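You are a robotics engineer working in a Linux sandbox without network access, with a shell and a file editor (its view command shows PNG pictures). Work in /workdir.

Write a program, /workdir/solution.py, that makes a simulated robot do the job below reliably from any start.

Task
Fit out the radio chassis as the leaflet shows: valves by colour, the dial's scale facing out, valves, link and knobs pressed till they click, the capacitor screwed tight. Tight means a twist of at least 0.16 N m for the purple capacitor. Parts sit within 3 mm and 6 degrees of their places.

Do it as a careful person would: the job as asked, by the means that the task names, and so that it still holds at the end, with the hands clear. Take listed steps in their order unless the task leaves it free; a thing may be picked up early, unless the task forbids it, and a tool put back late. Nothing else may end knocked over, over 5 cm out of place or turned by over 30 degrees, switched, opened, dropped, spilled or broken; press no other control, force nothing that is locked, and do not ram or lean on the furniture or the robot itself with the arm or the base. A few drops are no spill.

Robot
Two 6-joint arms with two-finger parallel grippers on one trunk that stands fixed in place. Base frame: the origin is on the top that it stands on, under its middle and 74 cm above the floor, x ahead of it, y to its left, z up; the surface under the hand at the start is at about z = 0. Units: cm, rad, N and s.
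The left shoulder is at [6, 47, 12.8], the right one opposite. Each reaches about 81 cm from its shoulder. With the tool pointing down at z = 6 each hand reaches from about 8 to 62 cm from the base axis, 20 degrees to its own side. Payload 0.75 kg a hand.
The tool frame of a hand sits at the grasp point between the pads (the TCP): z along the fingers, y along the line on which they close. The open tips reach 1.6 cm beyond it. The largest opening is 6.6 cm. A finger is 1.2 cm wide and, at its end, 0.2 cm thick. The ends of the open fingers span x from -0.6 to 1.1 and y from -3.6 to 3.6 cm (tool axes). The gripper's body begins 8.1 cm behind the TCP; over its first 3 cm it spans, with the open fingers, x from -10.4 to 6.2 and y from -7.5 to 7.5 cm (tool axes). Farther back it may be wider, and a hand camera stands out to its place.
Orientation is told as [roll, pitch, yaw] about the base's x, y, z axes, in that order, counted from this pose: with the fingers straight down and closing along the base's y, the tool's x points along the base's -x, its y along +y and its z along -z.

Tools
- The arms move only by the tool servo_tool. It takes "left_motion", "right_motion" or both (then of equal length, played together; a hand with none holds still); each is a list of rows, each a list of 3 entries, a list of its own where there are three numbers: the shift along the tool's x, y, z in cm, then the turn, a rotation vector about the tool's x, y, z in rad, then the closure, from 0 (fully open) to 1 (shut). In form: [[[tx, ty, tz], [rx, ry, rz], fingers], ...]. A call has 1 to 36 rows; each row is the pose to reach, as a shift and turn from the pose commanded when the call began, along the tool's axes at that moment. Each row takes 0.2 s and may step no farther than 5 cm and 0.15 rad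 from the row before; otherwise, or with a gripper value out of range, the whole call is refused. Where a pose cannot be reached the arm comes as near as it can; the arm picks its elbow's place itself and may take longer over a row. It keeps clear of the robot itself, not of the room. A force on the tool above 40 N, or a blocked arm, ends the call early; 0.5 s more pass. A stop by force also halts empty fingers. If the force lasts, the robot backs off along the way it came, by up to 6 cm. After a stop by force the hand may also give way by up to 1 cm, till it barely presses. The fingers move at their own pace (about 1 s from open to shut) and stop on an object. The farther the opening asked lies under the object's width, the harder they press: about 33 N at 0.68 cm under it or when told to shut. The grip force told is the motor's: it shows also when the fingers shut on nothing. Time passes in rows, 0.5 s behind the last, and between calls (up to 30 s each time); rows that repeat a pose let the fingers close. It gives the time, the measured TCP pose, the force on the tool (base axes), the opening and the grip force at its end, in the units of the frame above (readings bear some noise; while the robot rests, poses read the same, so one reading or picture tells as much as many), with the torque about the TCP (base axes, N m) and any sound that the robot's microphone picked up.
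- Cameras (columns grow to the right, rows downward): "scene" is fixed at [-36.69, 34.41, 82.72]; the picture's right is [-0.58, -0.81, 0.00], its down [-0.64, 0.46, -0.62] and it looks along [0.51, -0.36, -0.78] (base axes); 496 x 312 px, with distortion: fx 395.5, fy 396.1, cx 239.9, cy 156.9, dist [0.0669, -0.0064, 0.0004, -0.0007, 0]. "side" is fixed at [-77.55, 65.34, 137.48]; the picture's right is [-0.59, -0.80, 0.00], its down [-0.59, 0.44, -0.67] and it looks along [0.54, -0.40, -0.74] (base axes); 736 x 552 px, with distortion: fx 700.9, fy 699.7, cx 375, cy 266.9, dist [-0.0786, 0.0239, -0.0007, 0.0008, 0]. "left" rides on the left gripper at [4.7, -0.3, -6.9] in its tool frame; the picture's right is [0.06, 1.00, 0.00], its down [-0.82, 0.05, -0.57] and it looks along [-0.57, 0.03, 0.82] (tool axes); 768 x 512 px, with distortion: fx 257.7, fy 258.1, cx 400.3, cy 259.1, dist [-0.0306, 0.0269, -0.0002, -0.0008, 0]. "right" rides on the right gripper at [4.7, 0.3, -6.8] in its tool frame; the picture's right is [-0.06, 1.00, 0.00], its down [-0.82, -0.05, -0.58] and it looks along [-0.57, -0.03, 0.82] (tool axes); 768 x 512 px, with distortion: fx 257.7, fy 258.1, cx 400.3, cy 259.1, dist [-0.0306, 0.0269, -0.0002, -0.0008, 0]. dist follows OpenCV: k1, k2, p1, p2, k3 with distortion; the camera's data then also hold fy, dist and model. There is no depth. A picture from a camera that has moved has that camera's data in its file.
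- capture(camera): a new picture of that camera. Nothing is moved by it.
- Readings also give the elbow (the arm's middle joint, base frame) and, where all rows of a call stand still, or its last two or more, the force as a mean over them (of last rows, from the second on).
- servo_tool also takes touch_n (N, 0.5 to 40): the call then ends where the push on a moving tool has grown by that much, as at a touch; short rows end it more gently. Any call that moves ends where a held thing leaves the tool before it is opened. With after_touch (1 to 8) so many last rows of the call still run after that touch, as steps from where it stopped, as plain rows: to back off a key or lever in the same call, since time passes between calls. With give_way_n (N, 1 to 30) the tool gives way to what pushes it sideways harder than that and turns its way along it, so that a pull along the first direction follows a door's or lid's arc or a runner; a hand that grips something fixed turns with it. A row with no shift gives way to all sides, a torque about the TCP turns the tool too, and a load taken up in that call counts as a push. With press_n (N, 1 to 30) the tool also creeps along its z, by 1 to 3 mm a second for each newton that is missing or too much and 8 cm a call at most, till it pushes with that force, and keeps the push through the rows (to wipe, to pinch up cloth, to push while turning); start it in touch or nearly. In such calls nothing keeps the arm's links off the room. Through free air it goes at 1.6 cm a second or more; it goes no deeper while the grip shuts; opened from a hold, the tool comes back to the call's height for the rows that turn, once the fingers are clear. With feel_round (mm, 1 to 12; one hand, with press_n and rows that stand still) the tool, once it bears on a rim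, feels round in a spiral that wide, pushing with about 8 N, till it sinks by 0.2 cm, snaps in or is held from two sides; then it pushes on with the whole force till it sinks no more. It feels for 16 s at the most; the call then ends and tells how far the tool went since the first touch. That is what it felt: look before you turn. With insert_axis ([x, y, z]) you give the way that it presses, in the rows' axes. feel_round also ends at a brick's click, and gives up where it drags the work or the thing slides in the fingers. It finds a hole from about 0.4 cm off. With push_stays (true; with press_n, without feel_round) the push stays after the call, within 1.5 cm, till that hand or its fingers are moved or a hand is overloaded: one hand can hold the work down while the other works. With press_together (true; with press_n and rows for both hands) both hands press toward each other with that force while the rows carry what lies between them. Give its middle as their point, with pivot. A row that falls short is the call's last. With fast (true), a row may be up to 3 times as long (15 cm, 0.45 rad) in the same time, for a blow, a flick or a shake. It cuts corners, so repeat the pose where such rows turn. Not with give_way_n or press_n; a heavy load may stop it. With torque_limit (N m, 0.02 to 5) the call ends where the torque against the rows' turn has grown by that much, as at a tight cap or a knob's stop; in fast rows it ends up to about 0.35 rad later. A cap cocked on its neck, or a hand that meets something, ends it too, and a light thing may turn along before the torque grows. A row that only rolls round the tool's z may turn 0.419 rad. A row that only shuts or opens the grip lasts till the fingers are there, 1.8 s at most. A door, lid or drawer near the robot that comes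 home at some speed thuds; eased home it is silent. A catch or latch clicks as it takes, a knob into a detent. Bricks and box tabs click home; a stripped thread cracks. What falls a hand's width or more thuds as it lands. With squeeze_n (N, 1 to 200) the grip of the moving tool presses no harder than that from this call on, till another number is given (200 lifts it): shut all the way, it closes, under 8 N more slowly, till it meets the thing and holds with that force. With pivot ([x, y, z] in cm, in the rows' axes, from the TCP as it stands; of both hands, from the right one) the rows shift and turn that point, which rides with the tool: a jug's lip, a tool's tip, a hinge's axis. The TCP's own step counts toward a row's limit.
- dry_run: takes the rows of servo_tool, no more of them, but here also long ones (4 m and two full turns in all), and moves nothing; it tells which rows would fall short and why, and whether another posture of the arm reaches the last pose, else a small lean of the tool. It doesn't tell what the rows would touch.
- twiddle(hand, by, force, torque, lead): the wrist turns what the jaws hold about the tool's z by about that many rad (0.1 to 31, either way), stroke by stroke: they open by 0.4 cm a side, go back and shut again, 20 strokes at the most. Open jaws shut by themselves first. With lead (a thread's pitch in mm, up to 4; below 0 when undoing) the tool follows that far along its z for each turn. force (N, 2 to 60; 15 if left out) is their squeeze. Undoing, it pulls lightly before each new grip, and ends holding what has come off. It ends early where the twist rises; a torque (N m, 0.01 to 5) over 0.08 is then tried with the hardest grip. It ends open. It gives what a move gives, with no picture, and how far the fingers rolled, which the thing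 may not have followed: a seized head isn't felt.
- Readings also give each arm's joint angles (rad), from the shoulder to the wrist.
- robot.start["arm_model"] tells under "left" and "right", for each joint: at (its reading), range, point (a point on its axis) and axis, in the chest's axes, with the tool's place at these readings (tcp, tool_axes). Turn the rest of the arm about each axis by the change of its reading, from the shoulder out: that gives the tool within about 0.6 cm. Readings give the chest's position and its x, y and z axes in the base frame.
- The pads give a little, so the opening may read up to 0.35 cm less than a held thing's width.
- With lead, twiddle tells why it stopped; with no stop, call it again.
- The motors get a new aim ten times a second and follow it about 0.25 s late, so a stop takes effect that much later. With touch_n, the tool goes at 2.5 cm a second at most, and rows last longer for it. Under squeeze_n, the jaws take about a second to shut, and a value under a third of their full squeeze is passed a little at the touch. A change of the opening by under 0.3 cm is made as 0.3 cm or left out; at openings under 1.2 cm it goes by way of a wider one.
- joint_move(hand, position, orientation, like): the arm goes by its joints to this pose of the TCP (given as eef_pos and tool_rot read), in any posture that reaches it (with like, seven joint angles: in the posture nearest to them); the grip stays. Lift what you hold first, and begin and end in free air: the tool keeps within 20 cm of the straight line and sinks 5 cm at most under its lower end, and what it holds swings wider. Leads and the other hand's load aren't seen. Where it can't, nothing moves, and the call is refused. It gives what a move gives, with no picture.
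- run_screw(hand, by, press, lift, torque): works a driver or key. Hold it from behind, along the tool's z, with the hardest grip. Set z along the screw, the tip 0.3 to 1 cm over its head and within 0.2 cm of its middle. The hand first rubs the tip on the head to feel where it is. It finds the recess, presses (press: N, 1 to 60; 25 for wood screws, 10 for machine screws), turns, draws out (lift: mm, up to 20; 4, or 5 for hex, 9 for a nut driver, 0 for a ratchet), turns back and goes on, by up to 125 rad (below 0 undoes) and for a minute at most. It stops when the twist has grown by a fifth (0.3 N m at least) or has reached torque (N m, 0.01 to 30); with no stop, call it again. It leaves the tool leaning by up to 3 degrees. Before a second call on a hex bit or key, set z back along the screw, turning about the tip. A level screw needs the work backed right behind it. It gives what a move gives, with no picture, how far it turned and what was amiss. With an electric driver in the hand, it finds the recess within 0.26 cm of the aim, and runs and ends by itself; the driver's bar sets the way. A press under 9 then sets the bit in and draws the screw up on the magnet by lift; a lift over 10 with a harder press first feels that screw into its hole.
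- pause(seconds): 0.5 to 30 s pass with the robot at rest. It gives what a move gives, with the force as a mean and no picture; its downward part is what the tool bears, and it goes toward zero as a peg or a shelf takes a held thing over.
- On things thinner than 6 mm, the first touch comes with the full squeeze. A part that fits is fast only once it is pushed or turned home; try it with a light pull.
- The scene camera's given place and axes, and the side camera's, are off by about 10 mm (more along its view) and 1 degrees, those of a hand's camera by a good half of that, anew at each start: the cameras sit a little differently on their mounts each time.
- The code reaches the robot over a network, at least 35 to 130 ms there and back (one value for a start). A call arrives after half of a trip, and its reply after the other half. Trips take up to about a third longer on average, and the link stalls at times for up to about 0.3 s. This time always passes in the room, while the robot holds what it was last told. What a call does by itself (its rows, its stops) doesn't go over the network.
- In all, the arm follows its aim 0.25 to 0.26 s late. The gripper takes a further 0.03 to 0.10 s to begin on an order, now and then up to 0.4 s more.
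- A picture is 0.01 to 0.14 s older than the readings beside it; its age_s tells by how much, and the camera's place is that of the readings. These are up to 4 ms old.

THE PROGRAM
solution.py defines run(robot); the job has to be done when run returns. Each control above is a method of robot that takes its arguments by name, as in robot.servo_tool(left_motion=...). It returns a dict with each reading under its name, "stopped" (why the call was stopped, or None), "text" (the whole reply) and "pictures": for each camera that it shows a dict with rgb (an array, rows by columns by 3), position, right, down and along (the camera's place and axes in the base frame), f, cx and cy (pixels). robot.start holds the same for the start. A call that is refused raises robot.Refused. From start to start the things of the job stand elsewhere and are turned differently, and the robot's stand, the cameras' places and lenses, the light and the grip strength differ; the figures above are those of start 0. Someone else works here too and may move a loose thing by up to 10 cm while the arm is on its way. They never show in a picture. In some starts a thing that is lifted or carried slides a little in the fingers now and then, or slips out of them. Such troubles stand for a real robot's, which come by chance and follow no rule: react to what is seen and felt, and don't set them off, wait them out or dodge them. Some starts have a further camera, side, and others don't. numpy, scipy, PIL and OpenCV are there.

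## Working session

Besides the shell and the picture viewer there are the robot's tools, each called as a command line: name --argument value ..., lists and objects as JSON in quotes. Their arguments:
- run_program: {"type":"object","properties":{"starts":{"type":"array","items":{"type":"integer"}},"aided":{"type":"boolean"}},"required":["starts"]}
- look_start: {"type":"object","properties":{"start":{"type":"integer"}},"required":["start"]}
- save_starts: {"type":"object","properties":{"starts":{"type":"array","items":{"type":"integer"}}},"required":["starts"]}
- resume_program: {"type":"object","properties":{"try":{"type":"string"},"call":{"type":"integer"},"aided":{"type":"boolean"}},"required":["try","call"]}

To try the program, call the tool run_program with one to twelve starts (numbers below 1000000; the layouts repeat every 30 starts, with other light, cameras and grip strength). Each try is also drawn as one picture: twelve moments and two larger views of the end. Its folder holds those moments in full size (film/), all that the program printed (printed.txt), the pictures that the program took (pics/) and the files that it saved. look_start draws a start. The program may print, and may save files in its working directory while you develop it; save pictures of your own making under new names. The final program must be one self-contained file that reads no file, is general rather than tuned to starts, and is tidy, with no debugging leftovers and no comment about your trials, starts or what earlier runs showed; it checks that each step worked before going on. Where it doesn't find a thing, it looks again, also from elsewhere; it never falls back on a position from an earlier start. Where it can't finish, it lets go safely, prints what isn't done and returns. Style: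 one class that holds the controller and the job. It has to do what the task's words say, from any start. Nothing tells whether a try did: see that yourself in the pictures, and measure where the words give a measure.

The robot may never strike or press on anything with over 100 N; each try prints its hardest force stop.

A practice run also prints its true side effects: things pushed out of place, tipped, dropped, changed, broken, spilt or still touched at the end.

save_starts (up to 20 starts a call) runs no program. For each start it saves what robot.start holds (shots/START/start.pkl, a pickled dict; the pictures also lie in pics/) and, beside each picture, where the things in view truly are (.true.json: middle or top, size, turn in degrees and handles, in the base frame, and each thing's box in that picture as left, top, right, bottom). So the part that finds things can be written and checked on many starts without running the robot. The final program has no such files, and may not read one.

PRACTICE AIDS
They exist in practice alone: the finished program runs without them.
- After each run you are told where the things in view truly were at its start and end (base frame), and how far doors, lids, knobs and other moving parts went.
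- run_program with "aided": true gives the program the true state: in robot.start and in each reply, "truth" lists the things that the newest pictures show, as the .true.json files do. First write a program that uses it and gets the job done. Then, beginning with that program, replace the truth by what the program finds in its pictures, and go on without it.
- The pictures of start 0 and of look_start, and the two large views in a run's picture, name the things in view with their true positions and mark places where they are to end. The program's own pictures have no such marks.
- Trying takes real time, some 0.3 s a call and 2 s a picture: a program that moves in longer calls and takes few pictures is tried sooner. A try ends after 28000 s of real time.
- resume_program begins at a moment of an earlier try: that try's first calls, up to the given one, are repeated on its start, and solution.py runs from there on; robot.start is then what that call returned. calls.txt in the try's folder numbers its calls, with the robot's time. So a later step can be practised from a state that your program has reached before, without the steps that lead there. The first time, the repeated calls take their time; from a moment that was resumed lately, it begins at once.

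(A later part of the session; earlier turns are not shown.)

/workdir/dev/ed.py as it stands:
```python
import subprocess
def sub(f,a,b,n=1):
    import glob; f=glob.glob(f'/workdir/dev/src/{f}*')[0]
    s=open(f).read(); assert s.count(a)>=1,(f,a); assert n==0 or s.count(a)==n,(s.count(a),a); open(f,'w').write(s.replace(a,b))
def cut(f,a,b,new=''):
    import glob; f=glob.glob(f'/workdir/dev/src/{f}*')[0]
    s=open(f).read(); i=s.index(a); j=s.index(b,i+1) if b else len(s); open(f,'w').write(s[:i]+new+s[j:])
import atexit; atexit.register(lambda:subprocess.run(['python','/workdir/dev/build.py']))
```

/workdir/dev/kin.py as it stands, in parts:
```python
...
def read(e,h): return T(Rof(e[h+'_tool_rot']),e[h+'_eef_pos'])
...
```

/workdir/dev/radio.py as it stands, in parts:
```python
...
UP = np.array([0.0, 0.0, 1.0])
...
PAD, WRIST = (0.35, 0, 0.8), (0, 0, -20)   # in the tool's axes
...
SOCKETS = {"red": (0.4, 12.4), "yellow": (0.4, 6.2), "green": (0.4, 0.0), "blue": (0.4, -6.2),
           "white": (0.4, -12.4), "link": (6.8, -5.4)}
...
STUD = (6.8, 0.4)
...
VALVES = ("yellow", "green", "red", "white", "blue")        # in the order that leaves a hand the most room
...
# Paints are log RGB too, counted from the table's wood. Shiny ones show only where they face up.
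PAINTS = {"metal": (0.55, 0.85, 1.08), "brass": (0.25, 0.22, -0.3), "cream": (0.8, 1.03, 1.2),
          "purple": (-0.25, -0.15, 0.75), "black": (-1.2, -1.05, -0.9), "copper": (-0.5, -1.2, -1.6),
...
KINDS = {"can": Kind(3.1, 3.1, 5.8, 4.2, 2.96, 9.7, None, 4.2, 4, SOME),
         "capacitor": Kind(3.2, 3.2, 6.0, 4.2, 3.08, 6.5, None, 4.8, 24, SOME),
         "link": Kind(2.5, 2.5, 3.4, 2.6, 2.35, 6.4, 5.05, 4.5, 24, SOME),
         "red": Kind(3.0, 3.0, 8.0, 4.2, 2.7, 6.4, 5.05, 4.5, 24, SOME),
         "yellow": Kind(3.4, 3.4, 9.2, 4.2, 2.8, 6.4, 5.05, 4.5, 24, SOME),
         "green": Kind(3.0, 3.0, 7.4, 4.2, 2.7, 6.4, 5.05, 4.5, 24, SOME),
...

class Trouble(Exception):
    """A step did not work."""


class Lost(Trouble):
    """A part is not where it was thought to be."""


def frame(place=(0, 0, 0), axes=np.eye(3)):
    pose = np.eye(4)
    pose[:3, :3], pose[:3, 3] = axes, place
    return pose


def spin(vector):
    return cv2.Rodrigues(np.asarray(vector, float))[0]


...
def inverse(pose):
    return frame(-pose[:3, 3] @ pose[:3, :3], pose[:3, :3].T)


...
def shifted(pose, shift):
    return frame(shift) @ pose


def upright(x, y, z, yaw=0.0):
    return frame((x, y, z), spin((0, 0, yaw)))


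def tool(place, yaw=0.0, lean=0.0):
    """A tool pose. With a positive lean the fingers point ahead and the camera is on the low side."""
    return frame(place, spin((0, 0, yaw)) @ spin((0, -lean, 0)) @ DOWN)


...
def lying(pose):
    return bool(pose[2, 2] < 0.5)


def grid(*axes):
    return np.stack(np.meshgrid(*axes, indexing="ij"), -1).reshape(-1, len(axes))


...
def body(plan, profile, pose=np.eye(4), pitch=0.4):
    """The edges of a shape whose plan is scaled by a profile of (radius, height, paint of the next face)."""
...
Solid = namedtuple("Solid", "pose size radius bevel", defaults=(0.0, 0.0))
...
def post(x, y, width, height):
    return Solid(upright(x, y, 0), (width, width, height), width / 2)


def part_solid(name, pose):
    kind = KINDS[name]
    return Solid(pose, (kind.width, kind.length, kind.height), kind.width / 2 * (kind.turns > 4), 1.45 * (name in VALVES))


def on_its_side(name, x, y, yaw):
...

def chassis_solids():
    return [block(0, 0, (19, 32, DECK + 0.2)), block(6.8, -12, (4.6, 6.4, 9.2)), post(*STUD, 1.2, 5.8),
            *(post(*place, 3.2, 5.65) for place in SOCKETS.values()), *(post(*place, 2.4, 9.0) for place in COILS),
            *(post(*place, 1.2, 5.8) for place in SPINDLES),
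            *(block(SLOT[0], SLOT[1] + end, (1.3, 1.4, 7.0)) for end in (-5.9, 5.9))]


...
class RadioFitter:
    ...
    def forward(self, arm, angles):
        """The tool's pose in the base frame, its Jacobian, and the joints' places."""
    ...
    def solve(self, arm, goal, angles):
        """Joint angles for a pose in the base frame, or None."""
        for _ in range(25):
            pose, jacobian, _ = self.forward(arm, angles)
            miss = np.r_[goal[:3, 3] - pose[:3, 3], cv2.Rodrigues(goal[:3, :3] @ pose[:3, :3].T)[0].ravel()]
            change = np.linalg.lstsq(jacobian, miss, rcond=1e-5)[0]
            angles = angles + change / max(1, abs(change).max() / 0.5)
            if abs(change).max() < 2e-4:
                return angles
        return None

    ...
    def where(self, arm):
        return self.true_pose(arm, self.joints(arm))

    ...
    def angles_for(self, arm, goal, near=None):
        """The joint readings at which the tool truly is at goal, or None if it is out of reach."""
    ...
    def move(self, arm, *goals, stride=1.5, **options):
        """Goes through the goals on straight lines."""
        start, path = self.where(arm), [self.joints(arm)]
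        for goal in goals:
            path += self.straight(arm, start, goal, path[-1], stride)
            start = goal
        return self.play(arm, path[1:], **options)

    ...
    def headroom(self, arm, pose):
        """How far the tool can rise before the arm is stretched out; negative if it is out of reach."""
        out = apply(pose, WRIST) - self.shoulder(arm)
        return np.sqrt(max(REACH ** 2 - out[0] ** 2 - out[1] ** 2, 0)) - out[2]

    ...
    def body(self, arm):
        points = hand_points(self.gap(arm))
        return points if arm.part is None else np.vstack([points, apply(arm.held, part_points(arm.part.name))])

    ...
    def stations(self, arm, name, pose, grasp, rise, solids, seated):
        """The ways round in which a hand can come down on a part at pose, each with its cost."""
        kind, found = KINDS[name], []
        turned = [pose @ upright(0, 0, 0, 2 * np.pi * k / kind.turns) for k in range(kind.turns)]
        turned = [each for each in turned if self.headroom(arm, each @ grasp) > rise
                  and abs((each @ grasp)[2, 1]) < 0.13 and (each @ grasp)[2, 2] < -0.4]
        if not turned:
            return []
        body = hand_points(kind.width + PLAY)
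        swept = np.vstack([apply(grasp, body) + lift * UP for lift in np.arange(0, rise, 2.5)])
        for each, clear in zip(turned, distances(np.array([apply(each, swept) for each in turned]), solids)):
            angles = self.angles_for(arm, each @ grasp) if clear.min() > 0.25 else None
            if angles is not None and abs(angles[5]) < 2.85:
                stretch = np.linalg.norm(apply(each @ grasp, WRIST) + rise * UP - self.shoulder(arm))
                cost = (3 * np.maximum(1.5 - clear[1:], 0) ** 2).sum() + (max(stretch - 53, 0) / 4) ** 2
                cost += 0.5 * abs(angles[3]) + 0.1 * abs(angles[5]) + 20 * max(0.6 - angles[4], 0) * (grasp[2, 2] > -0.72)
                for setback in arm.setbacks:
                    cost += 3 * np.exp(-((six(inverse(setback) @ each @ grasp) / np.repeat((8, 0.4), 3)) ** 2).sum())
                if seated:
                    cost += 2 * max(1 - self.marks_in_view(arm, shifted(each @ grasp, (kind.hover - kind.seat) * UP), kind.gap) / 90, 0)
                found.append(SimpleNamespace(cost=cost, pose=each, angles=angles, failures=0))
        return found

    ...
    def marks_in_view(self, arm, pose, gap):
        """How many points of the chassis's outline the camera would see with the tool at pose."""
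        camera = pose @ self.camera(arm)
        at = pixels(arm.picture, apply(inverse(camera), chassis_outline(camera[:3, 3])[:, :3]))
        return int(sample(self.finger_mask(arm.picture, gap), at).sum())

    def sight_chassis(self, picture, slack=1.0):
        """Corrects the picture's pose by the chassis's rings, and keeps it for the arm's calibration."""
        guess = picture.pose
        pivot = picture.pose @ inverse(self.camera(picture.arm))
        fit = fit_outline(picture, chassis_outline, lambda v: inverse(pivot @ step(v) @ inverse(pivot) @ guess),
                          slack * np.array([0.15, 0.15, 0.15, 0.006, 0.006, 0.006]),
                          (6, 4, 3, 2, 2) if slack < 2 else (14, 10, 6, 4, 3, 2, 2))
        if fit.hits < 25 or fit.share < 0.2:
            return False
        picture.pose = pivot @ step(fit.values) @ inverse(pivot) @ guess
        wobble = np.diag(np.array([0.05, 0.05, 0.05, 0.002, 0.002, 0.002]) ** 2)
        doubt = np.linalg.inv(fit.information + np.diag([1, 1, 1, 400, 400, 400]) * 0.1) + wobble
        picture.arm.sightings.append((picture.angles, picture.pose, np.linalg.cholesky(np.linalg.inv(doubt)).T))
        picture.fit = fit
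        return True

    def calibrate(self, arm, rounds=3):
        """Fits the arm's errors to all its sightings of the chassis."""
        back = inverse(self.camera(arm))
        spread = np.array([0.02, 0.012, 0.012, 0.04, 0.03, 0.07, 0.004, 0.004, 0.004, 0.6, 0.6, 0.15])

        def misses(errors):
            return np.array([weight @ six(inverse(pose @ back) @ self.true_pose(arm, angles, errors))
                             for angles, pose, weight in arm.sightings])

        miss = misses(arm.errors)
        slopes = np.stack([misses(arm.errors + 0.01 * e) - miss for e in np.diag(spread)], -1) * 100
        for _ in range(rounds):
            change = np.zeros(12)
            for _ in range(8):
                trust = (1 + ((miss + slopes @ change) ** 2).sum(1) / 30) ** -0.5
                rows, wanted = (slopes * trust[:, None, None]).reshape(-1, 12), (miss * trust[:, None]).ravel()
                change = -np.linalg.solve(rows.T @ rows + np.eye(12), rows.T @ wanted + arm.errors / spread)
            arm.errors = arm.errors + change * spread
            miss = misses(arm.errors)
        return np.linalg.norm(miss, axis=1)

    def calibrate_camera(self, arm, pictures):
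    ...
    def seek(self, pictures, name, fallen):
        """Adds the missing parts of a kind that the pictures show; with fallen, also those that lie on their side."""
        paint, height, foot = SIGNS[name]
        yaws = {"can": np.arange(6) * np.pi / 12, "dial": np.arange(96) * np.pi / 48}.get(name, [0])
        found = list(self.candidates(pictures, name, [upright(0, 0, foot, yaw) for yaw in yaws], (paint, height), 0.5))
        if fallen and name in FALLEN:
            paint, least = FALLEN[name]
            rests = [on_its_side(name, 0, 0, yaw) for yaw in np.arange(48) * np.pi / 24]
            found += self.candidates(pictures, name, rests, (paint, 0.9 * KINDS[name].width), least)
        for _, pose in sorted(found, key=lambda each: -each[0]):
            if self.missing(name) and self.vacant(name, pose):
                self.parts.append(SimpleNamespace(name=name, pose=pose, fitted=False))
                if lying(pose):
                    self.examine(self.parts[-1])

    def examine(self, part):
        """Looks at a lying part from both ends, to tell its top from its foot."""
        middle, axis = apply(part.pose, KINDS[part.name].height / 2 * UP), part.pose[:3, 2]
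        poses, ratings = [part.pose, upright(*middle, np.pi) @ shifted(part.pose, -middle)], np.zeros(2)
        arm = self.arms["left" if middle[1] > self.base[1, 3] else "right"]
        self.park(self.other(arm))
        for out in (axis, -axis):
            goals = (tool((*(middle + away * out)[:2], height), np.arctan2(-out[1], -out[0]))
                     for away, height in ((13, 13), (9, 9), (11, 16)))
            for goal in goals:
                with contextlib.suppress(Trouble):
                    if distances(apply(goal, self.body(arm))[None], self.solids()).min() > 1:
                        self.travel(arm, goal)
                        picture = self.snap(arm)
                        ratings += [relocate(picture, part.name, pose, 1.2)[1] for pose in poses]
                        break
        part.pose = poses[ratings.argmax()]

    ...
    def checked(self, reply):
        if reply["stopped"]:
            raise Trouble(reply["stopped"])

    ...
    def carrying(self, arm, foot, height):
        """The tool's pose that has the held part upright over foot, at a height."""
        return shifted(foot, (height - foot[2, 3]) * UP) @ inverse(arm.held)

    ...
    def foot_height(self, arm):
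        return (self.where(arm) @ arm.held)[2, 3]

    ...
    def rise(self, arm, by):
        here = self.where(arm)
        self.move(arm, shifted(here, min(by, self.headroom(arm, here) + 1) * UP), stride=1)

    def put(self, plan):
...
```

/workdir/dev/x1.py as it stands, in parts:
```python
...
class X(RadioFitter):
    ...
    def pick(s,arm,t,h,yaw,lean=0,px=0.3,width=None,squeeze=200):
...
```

```bash
cd /workdir/dev; cat src/3vis.py src/3w_look.py
```

```text
# Outlines are rows of: point (3), direction (3), colour step from right to left (3), weight.

def edges(points, directions, colour=None, weight=1.0):
    rows = np.empty((len(points), 10))
    rows[:, :3], rows[:, 3:6], rows[:, 9] = points, directions, weight
    rows[:, 6:9] = np.nan if colour is None else colour
    return rows


def circle(centre, radius, count, colour=None, weight=1.0):
    angle = np.arange(count) * 2 * np.pi / count
    out = np.c_[np.cos(angle), np.sin(angle), 0 * angle]
    return edges(np.asarray(centre) + radius * out, np.cross(UP, out), colour, weight)


def line(start, end, count, colour=None, weight=1.0):
    start, way = np.asarray(start, float), np.subtract(end, start)
    along = (np.arange(count)[:, None] + 1) / (count + 1)
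    return edges(start + along * way, way / np.linalg.norm(way), colour, weight)


def chassis_outline(eye):
    rows = []
    for name, place in SOCKETS.items():
        ring = circle((*place, DECK + 0.2), 2.35, 48, RING_STEPS[name], 0.3 if name == "yellow" else 1)
        ring[:, 2] -= 0.2 * (((ring[:, :2] - place) * (eye[:2] - ring[:, :2])).sum(1) > 0)
        top = ring[:, :3] + (eye - ring[:, :3]) * 1.4 / (eye[2] - DECK)
        rows.append(ring[np.linalg.norm(top[:, :2] - place, axis=1) > 1.65])
    rows.append(circle((*STUD, DECK + 0.2), 1.19, 24, (-1.2, -1.5, -1.7)))
    corners = np.array([[1, 1, 1], [-1, 1, 1], [-1, -1, 1], [1, -1, 1]]) * (np.array([9.5, 16, DECK]) - ROUNDING)
    for ends in np.stack([corners, np.roll(corners, -1, 0)], 1):
        rim = np.cross(ends[1] - ends[0], eye - ends[0])
        if rim[2] > 0:
            rows.append(line(*(ends + ROUNDING * rim / np.linalg.norm(rim)), 24, (0.65, 0.9, 1.05)))
    rows += [circle((*place, DECK + 0.25), 0.73, 10, (-0.25, -0.45, -1.0), 0.3) for place in SPINDLES]
    return np.vstack(rows)


def finger_outline(gap):
    rows = []
    for side in (1, -1):
        corners = ((FINGER + (0, gap / 2, 0)) * (1, side, 1))[::side]
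        for start, end in zip(corners, corners[1:]):
            rows.append(line(start, end, 4 + int(3 * np.linalg.norm(end - start)), (-1.3, -1.2, -1.1)))
    return np.vstack(rows)


def develop(shot):
    """A picture without lens distortion, ready for measuring."""
    focal = np.array([shot["f"], shot.get("fy", shot["f"])])
    centre = np.array([shot["cx"], shot["cy"]])
    matrix = np.array([[focal[0], 0, centre[0]], [0, focal[1], centre[1]], [0, 0, 1]])
    height, width = shot["rgb"].shape[:2]
    across, down = cv2.initUndistortRectifyMap(matrix, np.array(shot.get("dist", [0] * 5), float), None,
                                               matrix, (width, height), cv2.CV_32FC1)
    rgb = cv2.remap(np.ascontiguousarray(shot["rgb"]), across, down, cv2.INTER_CUBIC)
    left, _, right = np.linalg.svd(np.array([shot["right"], shot["down"], shot["along"]]).T)
    clear = (across > 2) & (across < width - 3) & (down > 2) & (down < height - 3)
    rgb = cv2.GaussianBlur(rgb.astype(np.float32), (0, 0), 0.7)
    logs = np.log(rgb + 8) - WOOD.astype(np.float32)
    wood = logs[clear & (logs.std(2) < 0.1) & (abs(logs[..., 1]) < 0.7)]
    return SimpleNamespace(rgb=rgb, logs=logs - wood.sum(0) / np.float32(len(wood) + 10000), focal=focal, centre=centre,
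                           clear=clear.astype(np.uint8), told=frame(shot["position"], left @ right))


def pixels(picture, points):
    """Where points given in the camera's axes lie in its picture."""
    return points[..., :2] / np.maximum(points[..., 2:], 0.3) * picture.focal + picture.centre


def sample(image, where):
    flat = np.clip(where, -9, 4000).astype(np.float32).reshape(-1, 2)
    padded = np.concatenate([flat, np.zeros((-len(flat) % 1024 + 1024, 2), np.float32)]).reshape(-1, 1024, 2)
    values = cv2.remap(image, padded, None, cv2.INTER_LINEAR).reshape(-1, *image.shape[2:])
    return values[:len(flat)].reshape(*where.shape[:-1], *image.shape[2:])


def find_edges(picture, pose, rows, reach):
    """Seeks each outline point across its edge. pose leads into the camera's axes."""
    at = pixels(picture, apply(pose, rows[:, :3]))
    along = pixels(picture, apply(pose, rows[:, :3] + 0.01 * rows[:, 3:6])) - at
    along /= np.linalg.norm(along, axis=1, keepdims=True) + 1e-12
    across = np.c_[along[:, 1], -along[:, 0]]
    offsets = np.arange(-reach - 2, reach + 2.01, 0.5)
    probes = at[:, None] + offsets[:, None] * across[:, None]
    values = sum(sample(picture.rgb, probes + k * along[:, None]) for k in (-1, 0, 1)) / 3
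    logs, wide = np.log(values + 8), values[:, 8:] - values[:, :-8]
    slope = ((values[:, 5:-3] - values[:, 3:-5]) * wide).sum(2) / np.sqrt(3 * (wide ** 2).sum(2) + 1e-6)
    wanted = rows[:, None, 6:9]
    miss = np.linalg.norm(logs[:, 8:] - logs[:, :-8] - wanted, axis=2) / np.linalg.norm(wanted, axis=2)
    near = np.exp(-0.5 * (offsets[4:-4] / reach) ** 2)
    merit = slope * np.clip(2 * (0.85 - np.nan_to_num(miss)), 0, 1) * near
    merit = merit[:, 1:-1] * (slope[:, 1:-1] >= slope[:, 2:]) * (slope[:, 1:-1] >= slope[:, :-2])
    index, best = np.arange(len(rows)), merit.argmax(1)
    before, peak, after = (slope[index, best + k] for k in range(3))
    fine = np.clip(0.5 * (before - after) / np.minimum(before - 2 * peak + after, -1e-6), -1, 1)
    found = at + (offsets[best + 5] + 0.5 * fine)[:, None] * across
    seen = sample(picture.clear, at) > 0
    return found, across, seen, seen & (merit[index, best] > 2.0) & (sample(picture.clear, found) > 0)


def fit_outline(picture, outline, pose_of, spread, reaches=(6, 4, 3, 2, 2)):
    """Fits the parameters of pose_of (thing to camera), each expected within its spread of zero."""
    spread = np.asarray(spread, float)
    values = np.zeros(len(spread))
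    for reach in reaches:
        rows = outline(inverse(pose_of(values))[:3, 3])
        found, across, seen, good = find_edges(picture, pose_of(values), rows, reach)

        def misses(at):
            return ((pixels(picture, apply(pose_of(at), rows[:, :3])) - found) * across).sum(1)

        slopes = np.array([misses(values + 1e-4 * e) - misses(values) for e in np.eye(len(values))]).T / 1e-4
        for _ in range(6):
            miss = misses(values)
            weight = good * rows[:, 9] / (1 + (miss / max(reach / 4, 0.6)) ** 2) ** 2
            information = slopes.T @ (weight[:, None] * slopes)
            values = values - np.linalg.solve(information + np.diag(spread ** -2),
                                              slopes.T @ (weight * miss) + values / spread ** 2)
    hits = good & (abs(misses(values)) < 1)
    return SimpleNamespace(values=values, information=information, hits=int(hits.sum()),
                           share=hits.sum() / max(seen.sum(), 1))




# A look is a thing's edges: outline rows, and for the face on either side its normal and its paint.
Look = namedtuple("Look", "rows normals colours least sharp")


def body(plan, profile, pose=np.eye(4), pitch=0.4):
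    """The edges of a shape whose plan is scaled by a profile of (radius, height, paint of the next face)."""
    corners = apply(pose, [np.c_[radius * plan, np.full(len(plan), z)] for radius, z, _ in profile])
    ahead = np.roll(corners, -1, 1)
    normals = np.cross(ahead[:-1] - corners[1:], ahead[1:] - corners[:-1])
    normals /= np.linalg.norm(normals, axis=2, keepdims=True)
    found = []
    for i, k in np.ndindex(normals.shape[:2]):
        for end, faces in ((ahead[i, k], [(i, k), (i - 1, k)]), (corners[i + 1, k], [(i, k - 1), (i, k)])):
            length = np.linalg.norm(end - corners[i, k])
            if length > 0.05 and faces[1][0] >= 0:
                sides, paints = [normals[face] for face in faces], [profile[j][2] for j, _ in faces]
                colours = [PAINTS.get(paint, (0, 0, 0)) for paint in paints]
                least = [2 if paint is None else 0.5 if paint in SHINY else -2 for paint in paints]
                sharp = paints[0] != paints[1] or sides[0] @ sides[1] < 0.5
                found += [(row, sides, colours, least, sharp)
                          for row in line(corners[i, k], end, max(1, int(length / pitch)))]
    return found


@functools.cache
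def look_of(name, fallen):
    disc, square = circle((0, 0, 0), 1.005, 24)[:, :2], np.array([[1, 1], [-1, 1], [-1, -1], [1, -1]])
    if name == "can":
        found = (body(square, [(0, 0, "inside"), (1.38, 0, None), (1.52, 0, "metal"), (1.52, 5.79, "metal"), (0, 5.79, None)])
                 + body(disc[::2], [(1, 5.93, "metal"), (0.41, 5.93, "brass"), (0, 5.93, None)]))
    elif name == "dial":
        plate = body(square * (2.75, 5.98), [(0, -0.19, "scale"), (1, -0.19, None), (1, 0.19, "back"), (0, 0.19, None)],
                     frame((0, 0, 2.75), spin((0, np.pi / 2, 0))), 0.3)
        strip = [(0, 5.05, None), (1, 5.05, "strip"), (1, 5.53, "strip"), (0, 5.53, None)]
        found = ([edge for edge in plate if edge[0][2] > 1.5 and abs(edge[0][1]) > 5.25]
                 + [edge for edge in body(square * (0.237, 5.25), strip) if abs(edge[0][1]) < 5.24]
                 + [edge for edge in body(square * (0.237, 5.25), strip, pitch=0.05) if abs(edge[0][1]) > 5.24 and edge[0][2] > 5.52])
    elif name == "leaflet":
        found = body(square * (15, 21), [(0, -0.1, None), (1, -0.1, None), (1, 0, "paper"), (0, 0, None)],
                     LEANING @ frame((0, 0, 15), spin((0, -np.pi / 2, 0))), 1.5)
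    elif name in VALVES:
        top, bulge = KINDS[name].height, KINDS[name].width > 3.2
        found = body(disc, [(0, 1.26, None), (1.47, 1.26, name), (1.47, 3.04, None)], pitch=0.19)
        for radius, low, high, paint in ((0.99, 4.08, 4.09, "mica"), (0.64, 4.08, top - 1.48, "anode"),
                                         (0.97, top - 1.48, top - 1.47, "mica")):
            found += body(disc[::2] * 1.02, [(0, low, None), (radius, low, paint), (radius, high, None)], pitch=0.5)
        cap = [(0, top - 0.65), (0.89, top - 0.65), (0.75, top - 0.35), (0.4, top - 0.15), (0, top - 0.1)]
        glass = ([(1.71, 0.717 * top), (1.09, top - 1.32), (1.09, top - 0.45), (0.88, top - 0.06)] if bulge
                 else [(1.39, top - 0.47), (1.03, top - 0.22)])
        for profile in (cap, [(1.32, 3.04), *glass, (0, top)]):
            found += body(disc, [(*corner, None) for corner in profile], pitch=0.8)
    else:
        found = body(disc, PROFILES.get("fallen " * fallen + name, PROFILES[name]))
    return Look(*map(np.array, zip(*found)))


def shown(look, eye):
    """For each edge that shows from eye, which of its two faces are turned that way."""
    faces = ((eye - look.rows[:, :3])[:, None] * look.normals).sum(2) > 0
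    return faces & ((faces[:, 0] != faces[:, 1]) | look.sharp)[:, None]


def unlike(picture, points, colours):
    """How far the picture is from the given colours at points in the camera's axes; shade counts less than hue."""
    off = sample(picture.logs, pixels(picture, points)) - colours
    shade = off.mean(-1)
    return 0.5 * (((off ** 2).sum(-1) - 3 * shade ** 2) / 0.25 ** 2 + (shade / 0.55) ** 2)


def probes(picture, rows, into, shifts):
    """Outline points in the camera's axes for each shift, which of them are in view, and a pixel's step to their left."""
    points = apply(into, rows[:, :3])
    left = np.cross(rows[:, 3:6] @ into[:3, :3].T, points)
    left *= points[:, 2:] / picture.focal[0] / np.linalg.norm(left, axis=1, keepdims=True)
    points = points + (shifts @ picture.pose[:3, :3])[:, None]
    return points, sample(picture.clear, pixels(picture, points)) * (points[..., 2] > 1), left


def match(picture, name, pose, shifts, depth=3):
    """For each shift of pose: how well the paints end at the outline, summed, and the count of its points in view."""
    look, into = look_of(name, lying(pose)), inverse(picture.pose) @ pose
    row, side = np.nonzero(shown(look, inverse(into)[:3, 3]) & (look.normals @ pose[2, :3] > look.least))
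    points, seen, left = probes(picture, look.rows[row], into, shifts)
    inward, colours = depth * left * (1 - 2 * side)[:, None], np.float32(look.colours[row, side])
    inside, outside = unlike(picture, points + inward, colours), unlike(picture, points - inward, colours)
    return (np.exp(-np.minimum(inside, outside)) * np.tanh(2 * (outside - inside)) * seen).sum(1), seen.sum(1)


def contrast(picture, name, pose, shifts):
    """For each shift of pose: how crisp an edge the picture has along the outline, whatever its colours."""
    look, into = look_of(name, lying(pose)), inverse(picture.pose) @ pose
    points, seen, left = probes(picture, look.rows[shown(look, inverse(into)[:3, 3]).any(1)], into, shifts)
    at = pixels(picture, points)
    across = pixels(picture, points + 1.5 * left) - at
    steps = [np.linalg.norm(sample(picture.logs, at + way) - sample(picture.logs, at - way), axis=2)
             for way in (across, across[..., ::-1] * (1, -1))]
    return ((steps[0] - steps[1]) / (steps[0] + steps[1] + 0.12) * seen).sum(1), seen.sum(1)


def search(pictures, name, rests, key, pitch, area):
    """Tries a look in each of its rests all over an area, wherever the paint of key shows at the height of key.

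    Yields the best matches in turn."""
    xs, ys = (np.arange(low, high, pitch) for low, high in area)
    places = grid(xs, ys, [0])

    def widened(values, by):
        return cv2.dilate(values.reshape(len(xs), -1), np.ones((by, by))).ravel()

    hope = np.zeros(len(places))
    for picture in pictures:
        at = apply(inverse(picture.pose), places + key[1] * UP)
        hope += (unlike(picture, at, np.float32(PAINTS[key[0]])) < 0.7) * sample(picture.clear, pixels(picture, at))
    hopeful = np.flatnonzero(widened(hope, 5))
    tiles = places[hopeful, :2] // (16 * pitch) @ (1, 1000)
    total, count = np.zeros((2, len(rests), len(places)), np.float32)
    for picture, (k, rest) in itertools.product(pictures, enumerate(rests)):
        gain = np.zeros(len(places), np.float32)
        for tile in np.unique(tiles[np.linalg.norm(places[hopeful, :2] - picture.pose[:2, 3], axis=1) < 36]):
            some = hopeful[tiles == tile]
            middle = places[some].mean(0)
            gain[some], points = match(picture, name, shifted(rest, middle), places[some] - middle, 2 + 4 * pitch)
            count[k, some] += points
        total[k] += widened(gain, 3) if pitch < 0.5 else gain
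    scores = total / (count + 30) * (count > 0)
    for _ in range(8):
        k, best = np.unravel_index(scores.argmax(), scores.shape)
        yield scores[k, best], shifted(rests[k], places[best])
        scores[:, np.linalg.norm(places - places[best], axis=1) < 2.7] = 0


def in_view(picture, name, pose):
    """What share of a part lies in the free field of a picture."""
    points = apply(inverse(picture.pose) @ pose, part_points(name))
    return (sample(picture.clear, pixels(picture, points)) * (points[:, 2] > 1)).mean()


def rate(picture, name, pose, shifts=np.zeros((1, 3))):
    """For each shift of pose: how well a look matches the picture, from 0 to 1."""
    gain, count = np.add(match(picture, name, pose, shifts), np.multiply(2, contrast(picture, name, pose, shifts)))
    return gain / (count.max() + 24)


def locate(picture, name, pose, pivot, spread, shifts, turns=((0, 0, 0),), margin=0.0):
    """Fits a look near pose or, if that is better by margin, near the best of some shifts and turns.

    These and spread are in pivot's axes. Gives the pose and its rating."""
    look, reaches = look_of(name, lying(pose)), (5, 4, 3, 2)
    if name == "dial":
        picture, reaches = SimpleNamespace(**{**vars(picture), "clear": picture.whole}), (8, 6, *reaches)

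    def posed(values):
        return pivot @ step(values) @ inverse(pivot) @ pose

    def fitted(start):
        fit = fit_outline(picture, lambda eye: look.rows[shown(look, eye).any(1)],
                          lambda values: inverse(picture.pose) @ posed(start + values), spread, reaches)
        return posed(start + fit.values), rate(picture, name, posed(start + fit.values))[0]

    coarse = np.array([rate(picture, name, posed((0, 0, 0, *turn)), shifts @ pivot[:3, :3].T) for turn in turns])
    turn, shift = np.unravel_index(coarse.argmax(), coarse.shape)
    near, far = fitted(np.zeros(6)), fitted(np.r_[shifts[shift], turns[turn]])
    return far if far[1] > near[1] + margin else near


def relocate(picture, name, pose, reach):
    """Seeks a part that stands or lies within reach of pose. Gives its pose and its rating."""
    round_ = KINDS[name].turns > 4 and pose[2, 2] > 0.9
    for pitch, yaw in ((reach / 9, 0.09), (0.06, 0.03)):
        steps = np.arange(-9, 10) * pitch
        pivot = frame(apply(pose, KINDS[name].height / 2 * UP), spin((0, 0, heading(pose))))
        pose, rating = locate(picture, name, pose, pivot, [0.3, 0.3, 0.12, 1e-5, 1e-5, 1e-5 if round_ else 0.05],
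                              grid(steps, steps, [0]), grid([0], [0], [0] if round_ else np.arange(-2, 3) * yaw))
    return pose, rating
```

```bash
cd /workdir/dev; cat > /tmp/e.py <<'EOF'
import sys; sys.path.insert(0,'/workdir/dev')
from ed import *
cut('2geo','class Lost(Trouble):','def frame(')
for f in ('6plan','8find','9job'):
    sub(f,'Lost(','Trouble(',0)
sub('4solid','''def chassis_solids():''','''def end_for_end(name, pose):
    """The pose in which a part fills the same room with its top and foot exchanged."""
    return pose @ frame(KINDS[name].height * UP, spin((np.pi, 0, 0)))


def chassis_solids():''')
sub('6plan','''        turned = [each for each in turned if self.headroom''','''        if name == "shield" and lying(pose):        # its ends are alike
            turned += [end_for_end(name, each) for each in turned]
        turned = [each for each in turned if self.headroom''')
sub('8find','''                if lying(pose):
                    self.examine''','''                if lying(pose) and name != "shield":
                    self.examine''')
sub('8find','"""Looks at a lying part from both ends, to tell its top from its foot."""','"""Looks at a lying part from both ends, where there is room, to tell its top from its foot."""')
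sub('8find','[part.pose, upright(*middle, np.pi) @ shifted(part.pose, -middle)]','[part.pose, end_for_end(part.name, part.pose)]')
sub('9job','''        here = self.where(arm)
        self.move(arm, shifted(here, min(by, self.headroom(arm, here) + 1) * UP), stride=1)
''','''        """Goes straight up, by less where the arm does not reach so high."""
        here = self.where(arm)
        for share in (1, 0.7, 0.4):
            with contextlib.suppress(Trouble):
                self.move(arm, shifted(here, share * min(by, self.headroom(arm, here) + 1) * UP), stride=1)
                return
''')
sub('7see','        picture.fit = fit\n','')
sub('7see','def calibrate(self, arm, rounds=3):','def calibrate(self, arm):')
sub('7see','for _ in range(rounds):','for _ in range(3):')
sub('7see','        return np.linalg.norm(miss, axis=1)\n','')
EOF
python /tmp/e.py; cat build.py; python -m pyflakes radio.py 2>&1 | head; awk 'length>125{print FILENAME": "FNR": "length}' radio.py; grep -n "Lost\|\.fit\b" radio.py; wc -l radio.py; cat knock.py; cat solution_log.py
```

```text
import glob
open('/workdir/dev/radio.py','w').write(''.join(open(f).read() for f in sorted(glob.glob('/workdir/dev/src/*.py'))))
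python3.13: No module named pyflakes
radio.py: 298: 126
radio.py: 306: 134
radio.py: 825: 131
radio.py: 848: 136
1472:                self.fit(*steps[0])
1484 radio.py
"""development: lays parts down at random, forgets them, and then does the job"""
from aid import *
class Knock(Log):
    names=('can','capacitor','shield'); surveys=3; ends=False
    def get_ready(s):
        super().get_ready()
        if s.resume: return
        r=np.random.default_rng(int(abs(s.parts[0].pose[0,3])*100)); gone=[]
        for name in s.names:
            part=next(p for p in s.parts if p.name==name and not lying(p.pose)); real=s.grasps; x,y=part.pose[:2,3]
            s.grasps=lambda part,final:real(SimpleNamespace(name=part.name,pose=on_its_side(part.name,0,0,0)),False)
            for _ in range(60):
                spot=on_its_side(name,np.clip(x+r.normal()*6,-16,18),np.clip(y+r.normal()*6,-42,42),r.uniform(0,6.28))
                if distances(apply(spot,part_points(name))[None]+UP,s.solids(part)).min()<.9: continue
                plan=next((p for p in s.plans(part,spot,False)[:8] if p.cost<9 and s.feasible(p,1.2)),None)
                if plan: break
            del s.grasps
            if not plan: say('cannot lay',name); continue
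            plan.pick,plan.seat=plan.pick.pose,plan.place.pose; say('LAY',name,plan.arm.hand,np.arcsin(-plan.grasp[2,0]).round(2),spot[:3,3],'top',np.degrees(np.arctan2(spot[1,2],spot[0,2])).round())
            try: s.take(plan); s.put(plan); gone.append(part)
            except Trouble: s.let_go(plan)
        for k in range(s.surveys):
            for arm in s.arms.values(): s.survey(arm,k)
        for part in gone if s.ends else ():
            mid=apply(part.pose,KINDS[part.name].height/2*UP); arm=s.arms['left' if mid[1]>0 else 'right']; s.park(s.other(arm)); s.grip(arm,OPEN)
            for way,(d,z) in itertools.product((1,-1),((13,13),(9,8))):
                out=way*part.pose[:3,2]; goal=tool((*(mid+d*out)[:2],z),np.arctan2(-out[1],-out[0]))
                try:
                    if distances(apply(goal,s.body(arm))[None],s.solids()).min()<1: raise Trouble('tight')
                    s.travel(arm,goal); s.keep(s.snap(arm),'end',name=part.name,guess=part.pose,way=way,z=z); say('   end',part.name,way,z,'ok')
                except Trouble as e: say('   end',part.name,way,z,e)
        for part in gone: say('   laid',part.name,part.pose[:3,3],'top',np.degrees(np.arctan2(part.pose[1,2],part.pose[0,2])).round()); s.lose(part)
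        with open('laid.pkl','wb') as f: pickle.dump([(p.name,p.pose) for p in gone],f)
    def fit(s,name,place):
        try: super().fit(name,place)
        except Trouble as e: say('FAILED',name,e)
import sys; sys.path.insert(0,'/workdir/dev')
from aid import *
def run(robot): Log(robot).work()
```

```bash
cd /workdir/dev; awk 'length>120{print FNR": "length": "$0}' radio.py; python - <<'EOF'
import ast,re,collections
s=open('radio.py').read(); t=ast.parse(s)
names=collections.Counter(re.findall(r'[A-Za-z_]\w*',s))
defs=[n.name for n in ast.walk(t) if isinstance(n,(ast.FunctionDef,ast.ClassDef))]+[x.id for n in ast.walk(t) if isinstance(n,ast.Assign) for y in n.targets for x in ast.walk(y) if isinstance(x,ast.Name)]
print([d for d in set(defs) if names[d]<2])
for fn in ast.walk(t):
    if isinstance(fn,ast.FunctionDef):
        st={x.id for x in ast.walk(fn) if isinstance(x,ast.Name) and isinstance(x.ctx,ast.Store)}|{a.arg for a in fn.args.args}
        ld={x.id for x in ast.walk(fn) if isinstance(x,ast.Name) and isinstance(x.ctx,ast.Load)}
        u=st-ld-{'_','self'}
        if u: print(fn.name,u)
print([k for k in re.findall(r'"(\w+)": \(',s[s.index('PAINTS ='):s.index('SHINY')]) if s.count('"'+k+'"')<2])
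EOF
```

```text
56: 121:             "shield": [(0, 0, "hollow"), (1.85, 0, "copper"), (1.87, 6.5, None), (1.6, 6.57, "hollow"), (0, 6.57, None)],
58: 121:             "knob": [(0, 0, "cream"), (1.46, 0, "cream"), (1.46, 1.84, "cream"), (0.79, 2.07, "brass"), (0, 2.07, None)]}
60: 121: SIGNS = {"dial": ("strip", 6.1, 0.6), "can": ("metal", 5.8, 0), "capacitor": ("purple", 3.5, 0), "knob": ("cream", 2, 0),
65: 123: STEPS = [*(("can", place) for place in COILS), ("capacitor", STUD), *((name, SOCKETS[name]) for name in ("link", *VALVES)),
298: 126:         found = (body(square, [(0, 0, "inside"), (1.38, 0, None), (1.52, 0, "metal"), (1.52, 5.79, "metal"), (0, 5.79, None)])
306: 134:                  + [edge for edge in body(square * (0.237, 5.25), strip, pitch=0.05) if abs(edge[0][1]) > 5.24 and edge[0][2] > 5.52])
340: 122:     """Outline points in the camera's axes for each shift, which of them are in view, and a pixel's step to their left."""
460: 122:     return Solid(pose, (kind.width, kind.length, kind.height), kind.width / 2 * (kind.turns > 4), 1.45 * (name in VALVES))
516: 125:         plan = grid((-kind.width / 2, kind.width / 2), np.linspace(-0.5, 0.5, 2 + int(kind.length / 1.6)) * kind.length, [0])
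740: 122:         own = [post(x, y, 10.6, 6.5), post(x, y, 7.6, 13), Solid(frame((x, y, 10), spin((0, -0.35, 0))), (5, 5, 50), 2.5)]
825: 131:             yield 4 + 3 * final if lying(part.pose) else cost, tool((0, -np.sign(yaw), kind.hold), yaw, lean) @ inverse(frame(PAD))
844: 122:                 cost += 0.5 * abs(angles[3]) + 0.1 * abs(angles[5]) + 20 * max(0.6 - angles[4], 0) * (grasp[2, 2] > -0.72)
848: 136:                     cost += 2 * max(1 - self.marks_in_view(arm, shifted(each @ grasp, (kind.hover - kind.seat) * UP), kind.gap) / 90, 0)
876: 125:         beyond = self.angles_for(arm, shifted(plan.pick.pose @ grasp, margin * (0.5 * inward / np.linalg.norm(inward) - UP)))
1170: 125:             self.fixtures.setdefault("valve block", Solid(upright(*middle, 0, np.radians(degrees)), (*np.add(size, 6), 1.4)))
1224: 122:                                grid([0], np.arange(-0.2, 0.21, 0.02), [0]), grid([0], [0], np.arange(-3, 4) * 0.01), 0.03)
1347: 122:         self.checked(self.move(arm, self.carrying(arm, foot, 5.3), self.carrying(arm, foot, 4.4), stride=0.2, free=False))
1415: 121:             self.checked(self.move(arm, shifted(self.where(arm), (plan.hover - self.foot_height(arm)) * UP), stride=0.5))
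['run', '__init__']
load {'pose'}
[]
```

```bash
cd /workdir/dev; cat > /tmp/e.py <<'EOF'
import sys; sys.path.insert(0,'/workdir/dev')
from ed import *
sub('1head','''(1.87, 6.5, None), (1.6, 6.57, "hollow"), (0, 6.57, None)],''','''(1.87, 6.5, None), (1.6, 6.57, "hollow"),
                       (0, 6.57, None)],''')
sub('1head','''(0.79, 2.07, "brass"), (0, 2.07, None)]}''','''(0.79, 2.07, "brass"),
                     (0, 2.07, None)]}''')
sub('1head',''' "knob": ("cream", 2, 0),
         "shield"''','''
         "knob": ("cream", 2, 0), "shield"''')
sub('1head','''("capacitor", STUD), *((name, SOCKETS[name]) for name in ("link", *VALVES)),
''','''("capacitor", STUD),
         *((name, SOCKETS[name]) for name in ("link", *VALVES)),
''')
sub('3w','''        found = (body(square, [(0, 0, "inside"), (1.38, 0, None), (1.52, 0, "metal"), (1.52, 5.79, "metal"), (0, 5.79, None)])
                 + body(disc[::2], [(1, 5.93, "metal"), (0.41, 5.93, "brass"), (0, 5.93, None)]))
''','''        box = [(0, 0, "inside"), (1.38, 0, None), (1.52, 0, "metal"), (1.52, 5.79, "metal"), (0, 5.79, None)]
        found = body(square, box) + body(disc[::2], [(1, 5.93, "metal"), (0.41, 5.93, "brass"), (0, 5.93, None)])
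''')
sub('3w','''pitch=0.05) if abs(edge[0][1])''','''pitch=0.05)
                    if abs(edge[0][1])''')
sub('3w','''"""Outline points in the camera's axes for each shift, which of them are in view, and a pixel's step to their left."""''','''"""Outline points in the camera's axes for each shift, which are in view, and a pixel's step to their left."""''')
sub('4solid','''    kind = KINDS[name]
    return Solid(pose, (kind.width, kind.length, kind.height), kind.width / 2 * (kind.turns > 4), 1.45 * (name in VALVES))
''','''    kind = KINDS[name]
    radius, bevel = kind.width / 2 * (kind.turns > 4), 1.45 * (name in VALVES)
    return Solid(pose, (kind.width, kind.length, kind.height), radius, bevel)
''')
sub('4solid','''        plan = grid((-kind.width / 2, kind.width / 2), np.linspace(-0.5, 0.5, 2 + int(kind.length / 1.6)) * kind.length, [0])
''','''        along = np.linspace(-0.5, 0.5, 2 + int(kind.length / 1.6)) * kind.length
        plan = grid((-kind.width / 2, kind.width / 2), along, [0])
''')
sub('6plan','''post(x, y, 7.6, 13), Solid(''','''post(x, y, 7.6, 13),
               Solid(''')
sub('6plan','''            yield 4 + 3 * final if lying(part.pose) else cost, tool((0, -np.sign(yaw), kind.hold), yaw, lean) @ inverse(frame(PAD))
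''','''            grasp = tool((0, -np.sign(yaw), kind.hold), yaw, lean) @ inverse(frame(PAD))
            yield 4 + 3 * final if lying(part.pose) else cost, grasp
''')
sub('6plan','''0.1 * abs(angles[5]) + 20 * max(0.6''','''0.1 * abs(angles[5])
                cost += 20 * max(0.6''')
sub('6plan','''                    cost += 2 * max(1 - self.marks_in_view(arm, shifted(each @ grasp, (kind.hover - kind.seat) * UP), kind.gap) / 90, 0)
''','''                    hovering = shifted(each @ grasp, (kind.hover - kind.seat) * UP)
                    cost += 2 * max(1 - self.marks_in_view(arm, hovering, kind.gap) / 90, 0)
''')
sub('6plan','''        beyond = self.angles_for(arm, shifted(plan.pick.pose @ grasp, margin * (0.5 * inward / np.linalg.norm(inward) - UP)))
''','''        inward /= np.linalg.norm(inward)
        beyond = self.angles_for(arm, shifted(plan.pick.pose @ grasp, margin * (0.5 * inward - UP)))
''')
sub('8find','''            self.fixtures.setdefault("valve block", Solid(upright(*middle, 0, np.radians(degrees)), (*np.add(size, 6), 1.4)))
''','''            stand = Solid(upright(*middle, 0, np.radians(degrees)), (*np.add(size, 6), 1.4))
            self.fixtures.setdefault("valve block", stand)
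''')
sub('8find','''[0]), grid([0], [0], np.arange(-3, 4) * 0.01), 0.03)''','''[0]),
                               grid([0], [0], np.arange(-3, 4) * 0.01), 0.03)''')
sub('9job','''self.checked(self.move(arm, self.carrying(arm, foot, 5.3), self.carrying(arm, foot, 4.4), stride=0.2, free=False))''','''self.checked(self.move(arm, *(self.carrying(arm, foot, z) for z in (5.3, 4.4)), stride=0.2, free=False))''')
sub('9job','''            self.checked(self.move(arm, shifted(self.where(arm), (plan.hover - self.foot_height(arm)) * UP), stride=0.5))
''','''            clear = shifted(self.where(arm), (plan.hover - self.foot_height(arm)) * UP)
            self.checked(self.move(arm, clear, stride=0.5))
''')
sub('5arm','''        pose, jacobian, _ = self.forward(arm, angles)
        lever = at''','''        jacobian = self.forward(arm, angles)[1]
        lever = at''')
EOF
python /tmp/e.py; awk 'length>120{print FNR": "length": "$0}' radio.py; python -c "import radio"; cp radio.py ../solution.py; cp radio.py /tmp/solution_026.py; rm -rf /tmp/src_026; cp -r src /tmp/src_026
```

```text
(no output)
```

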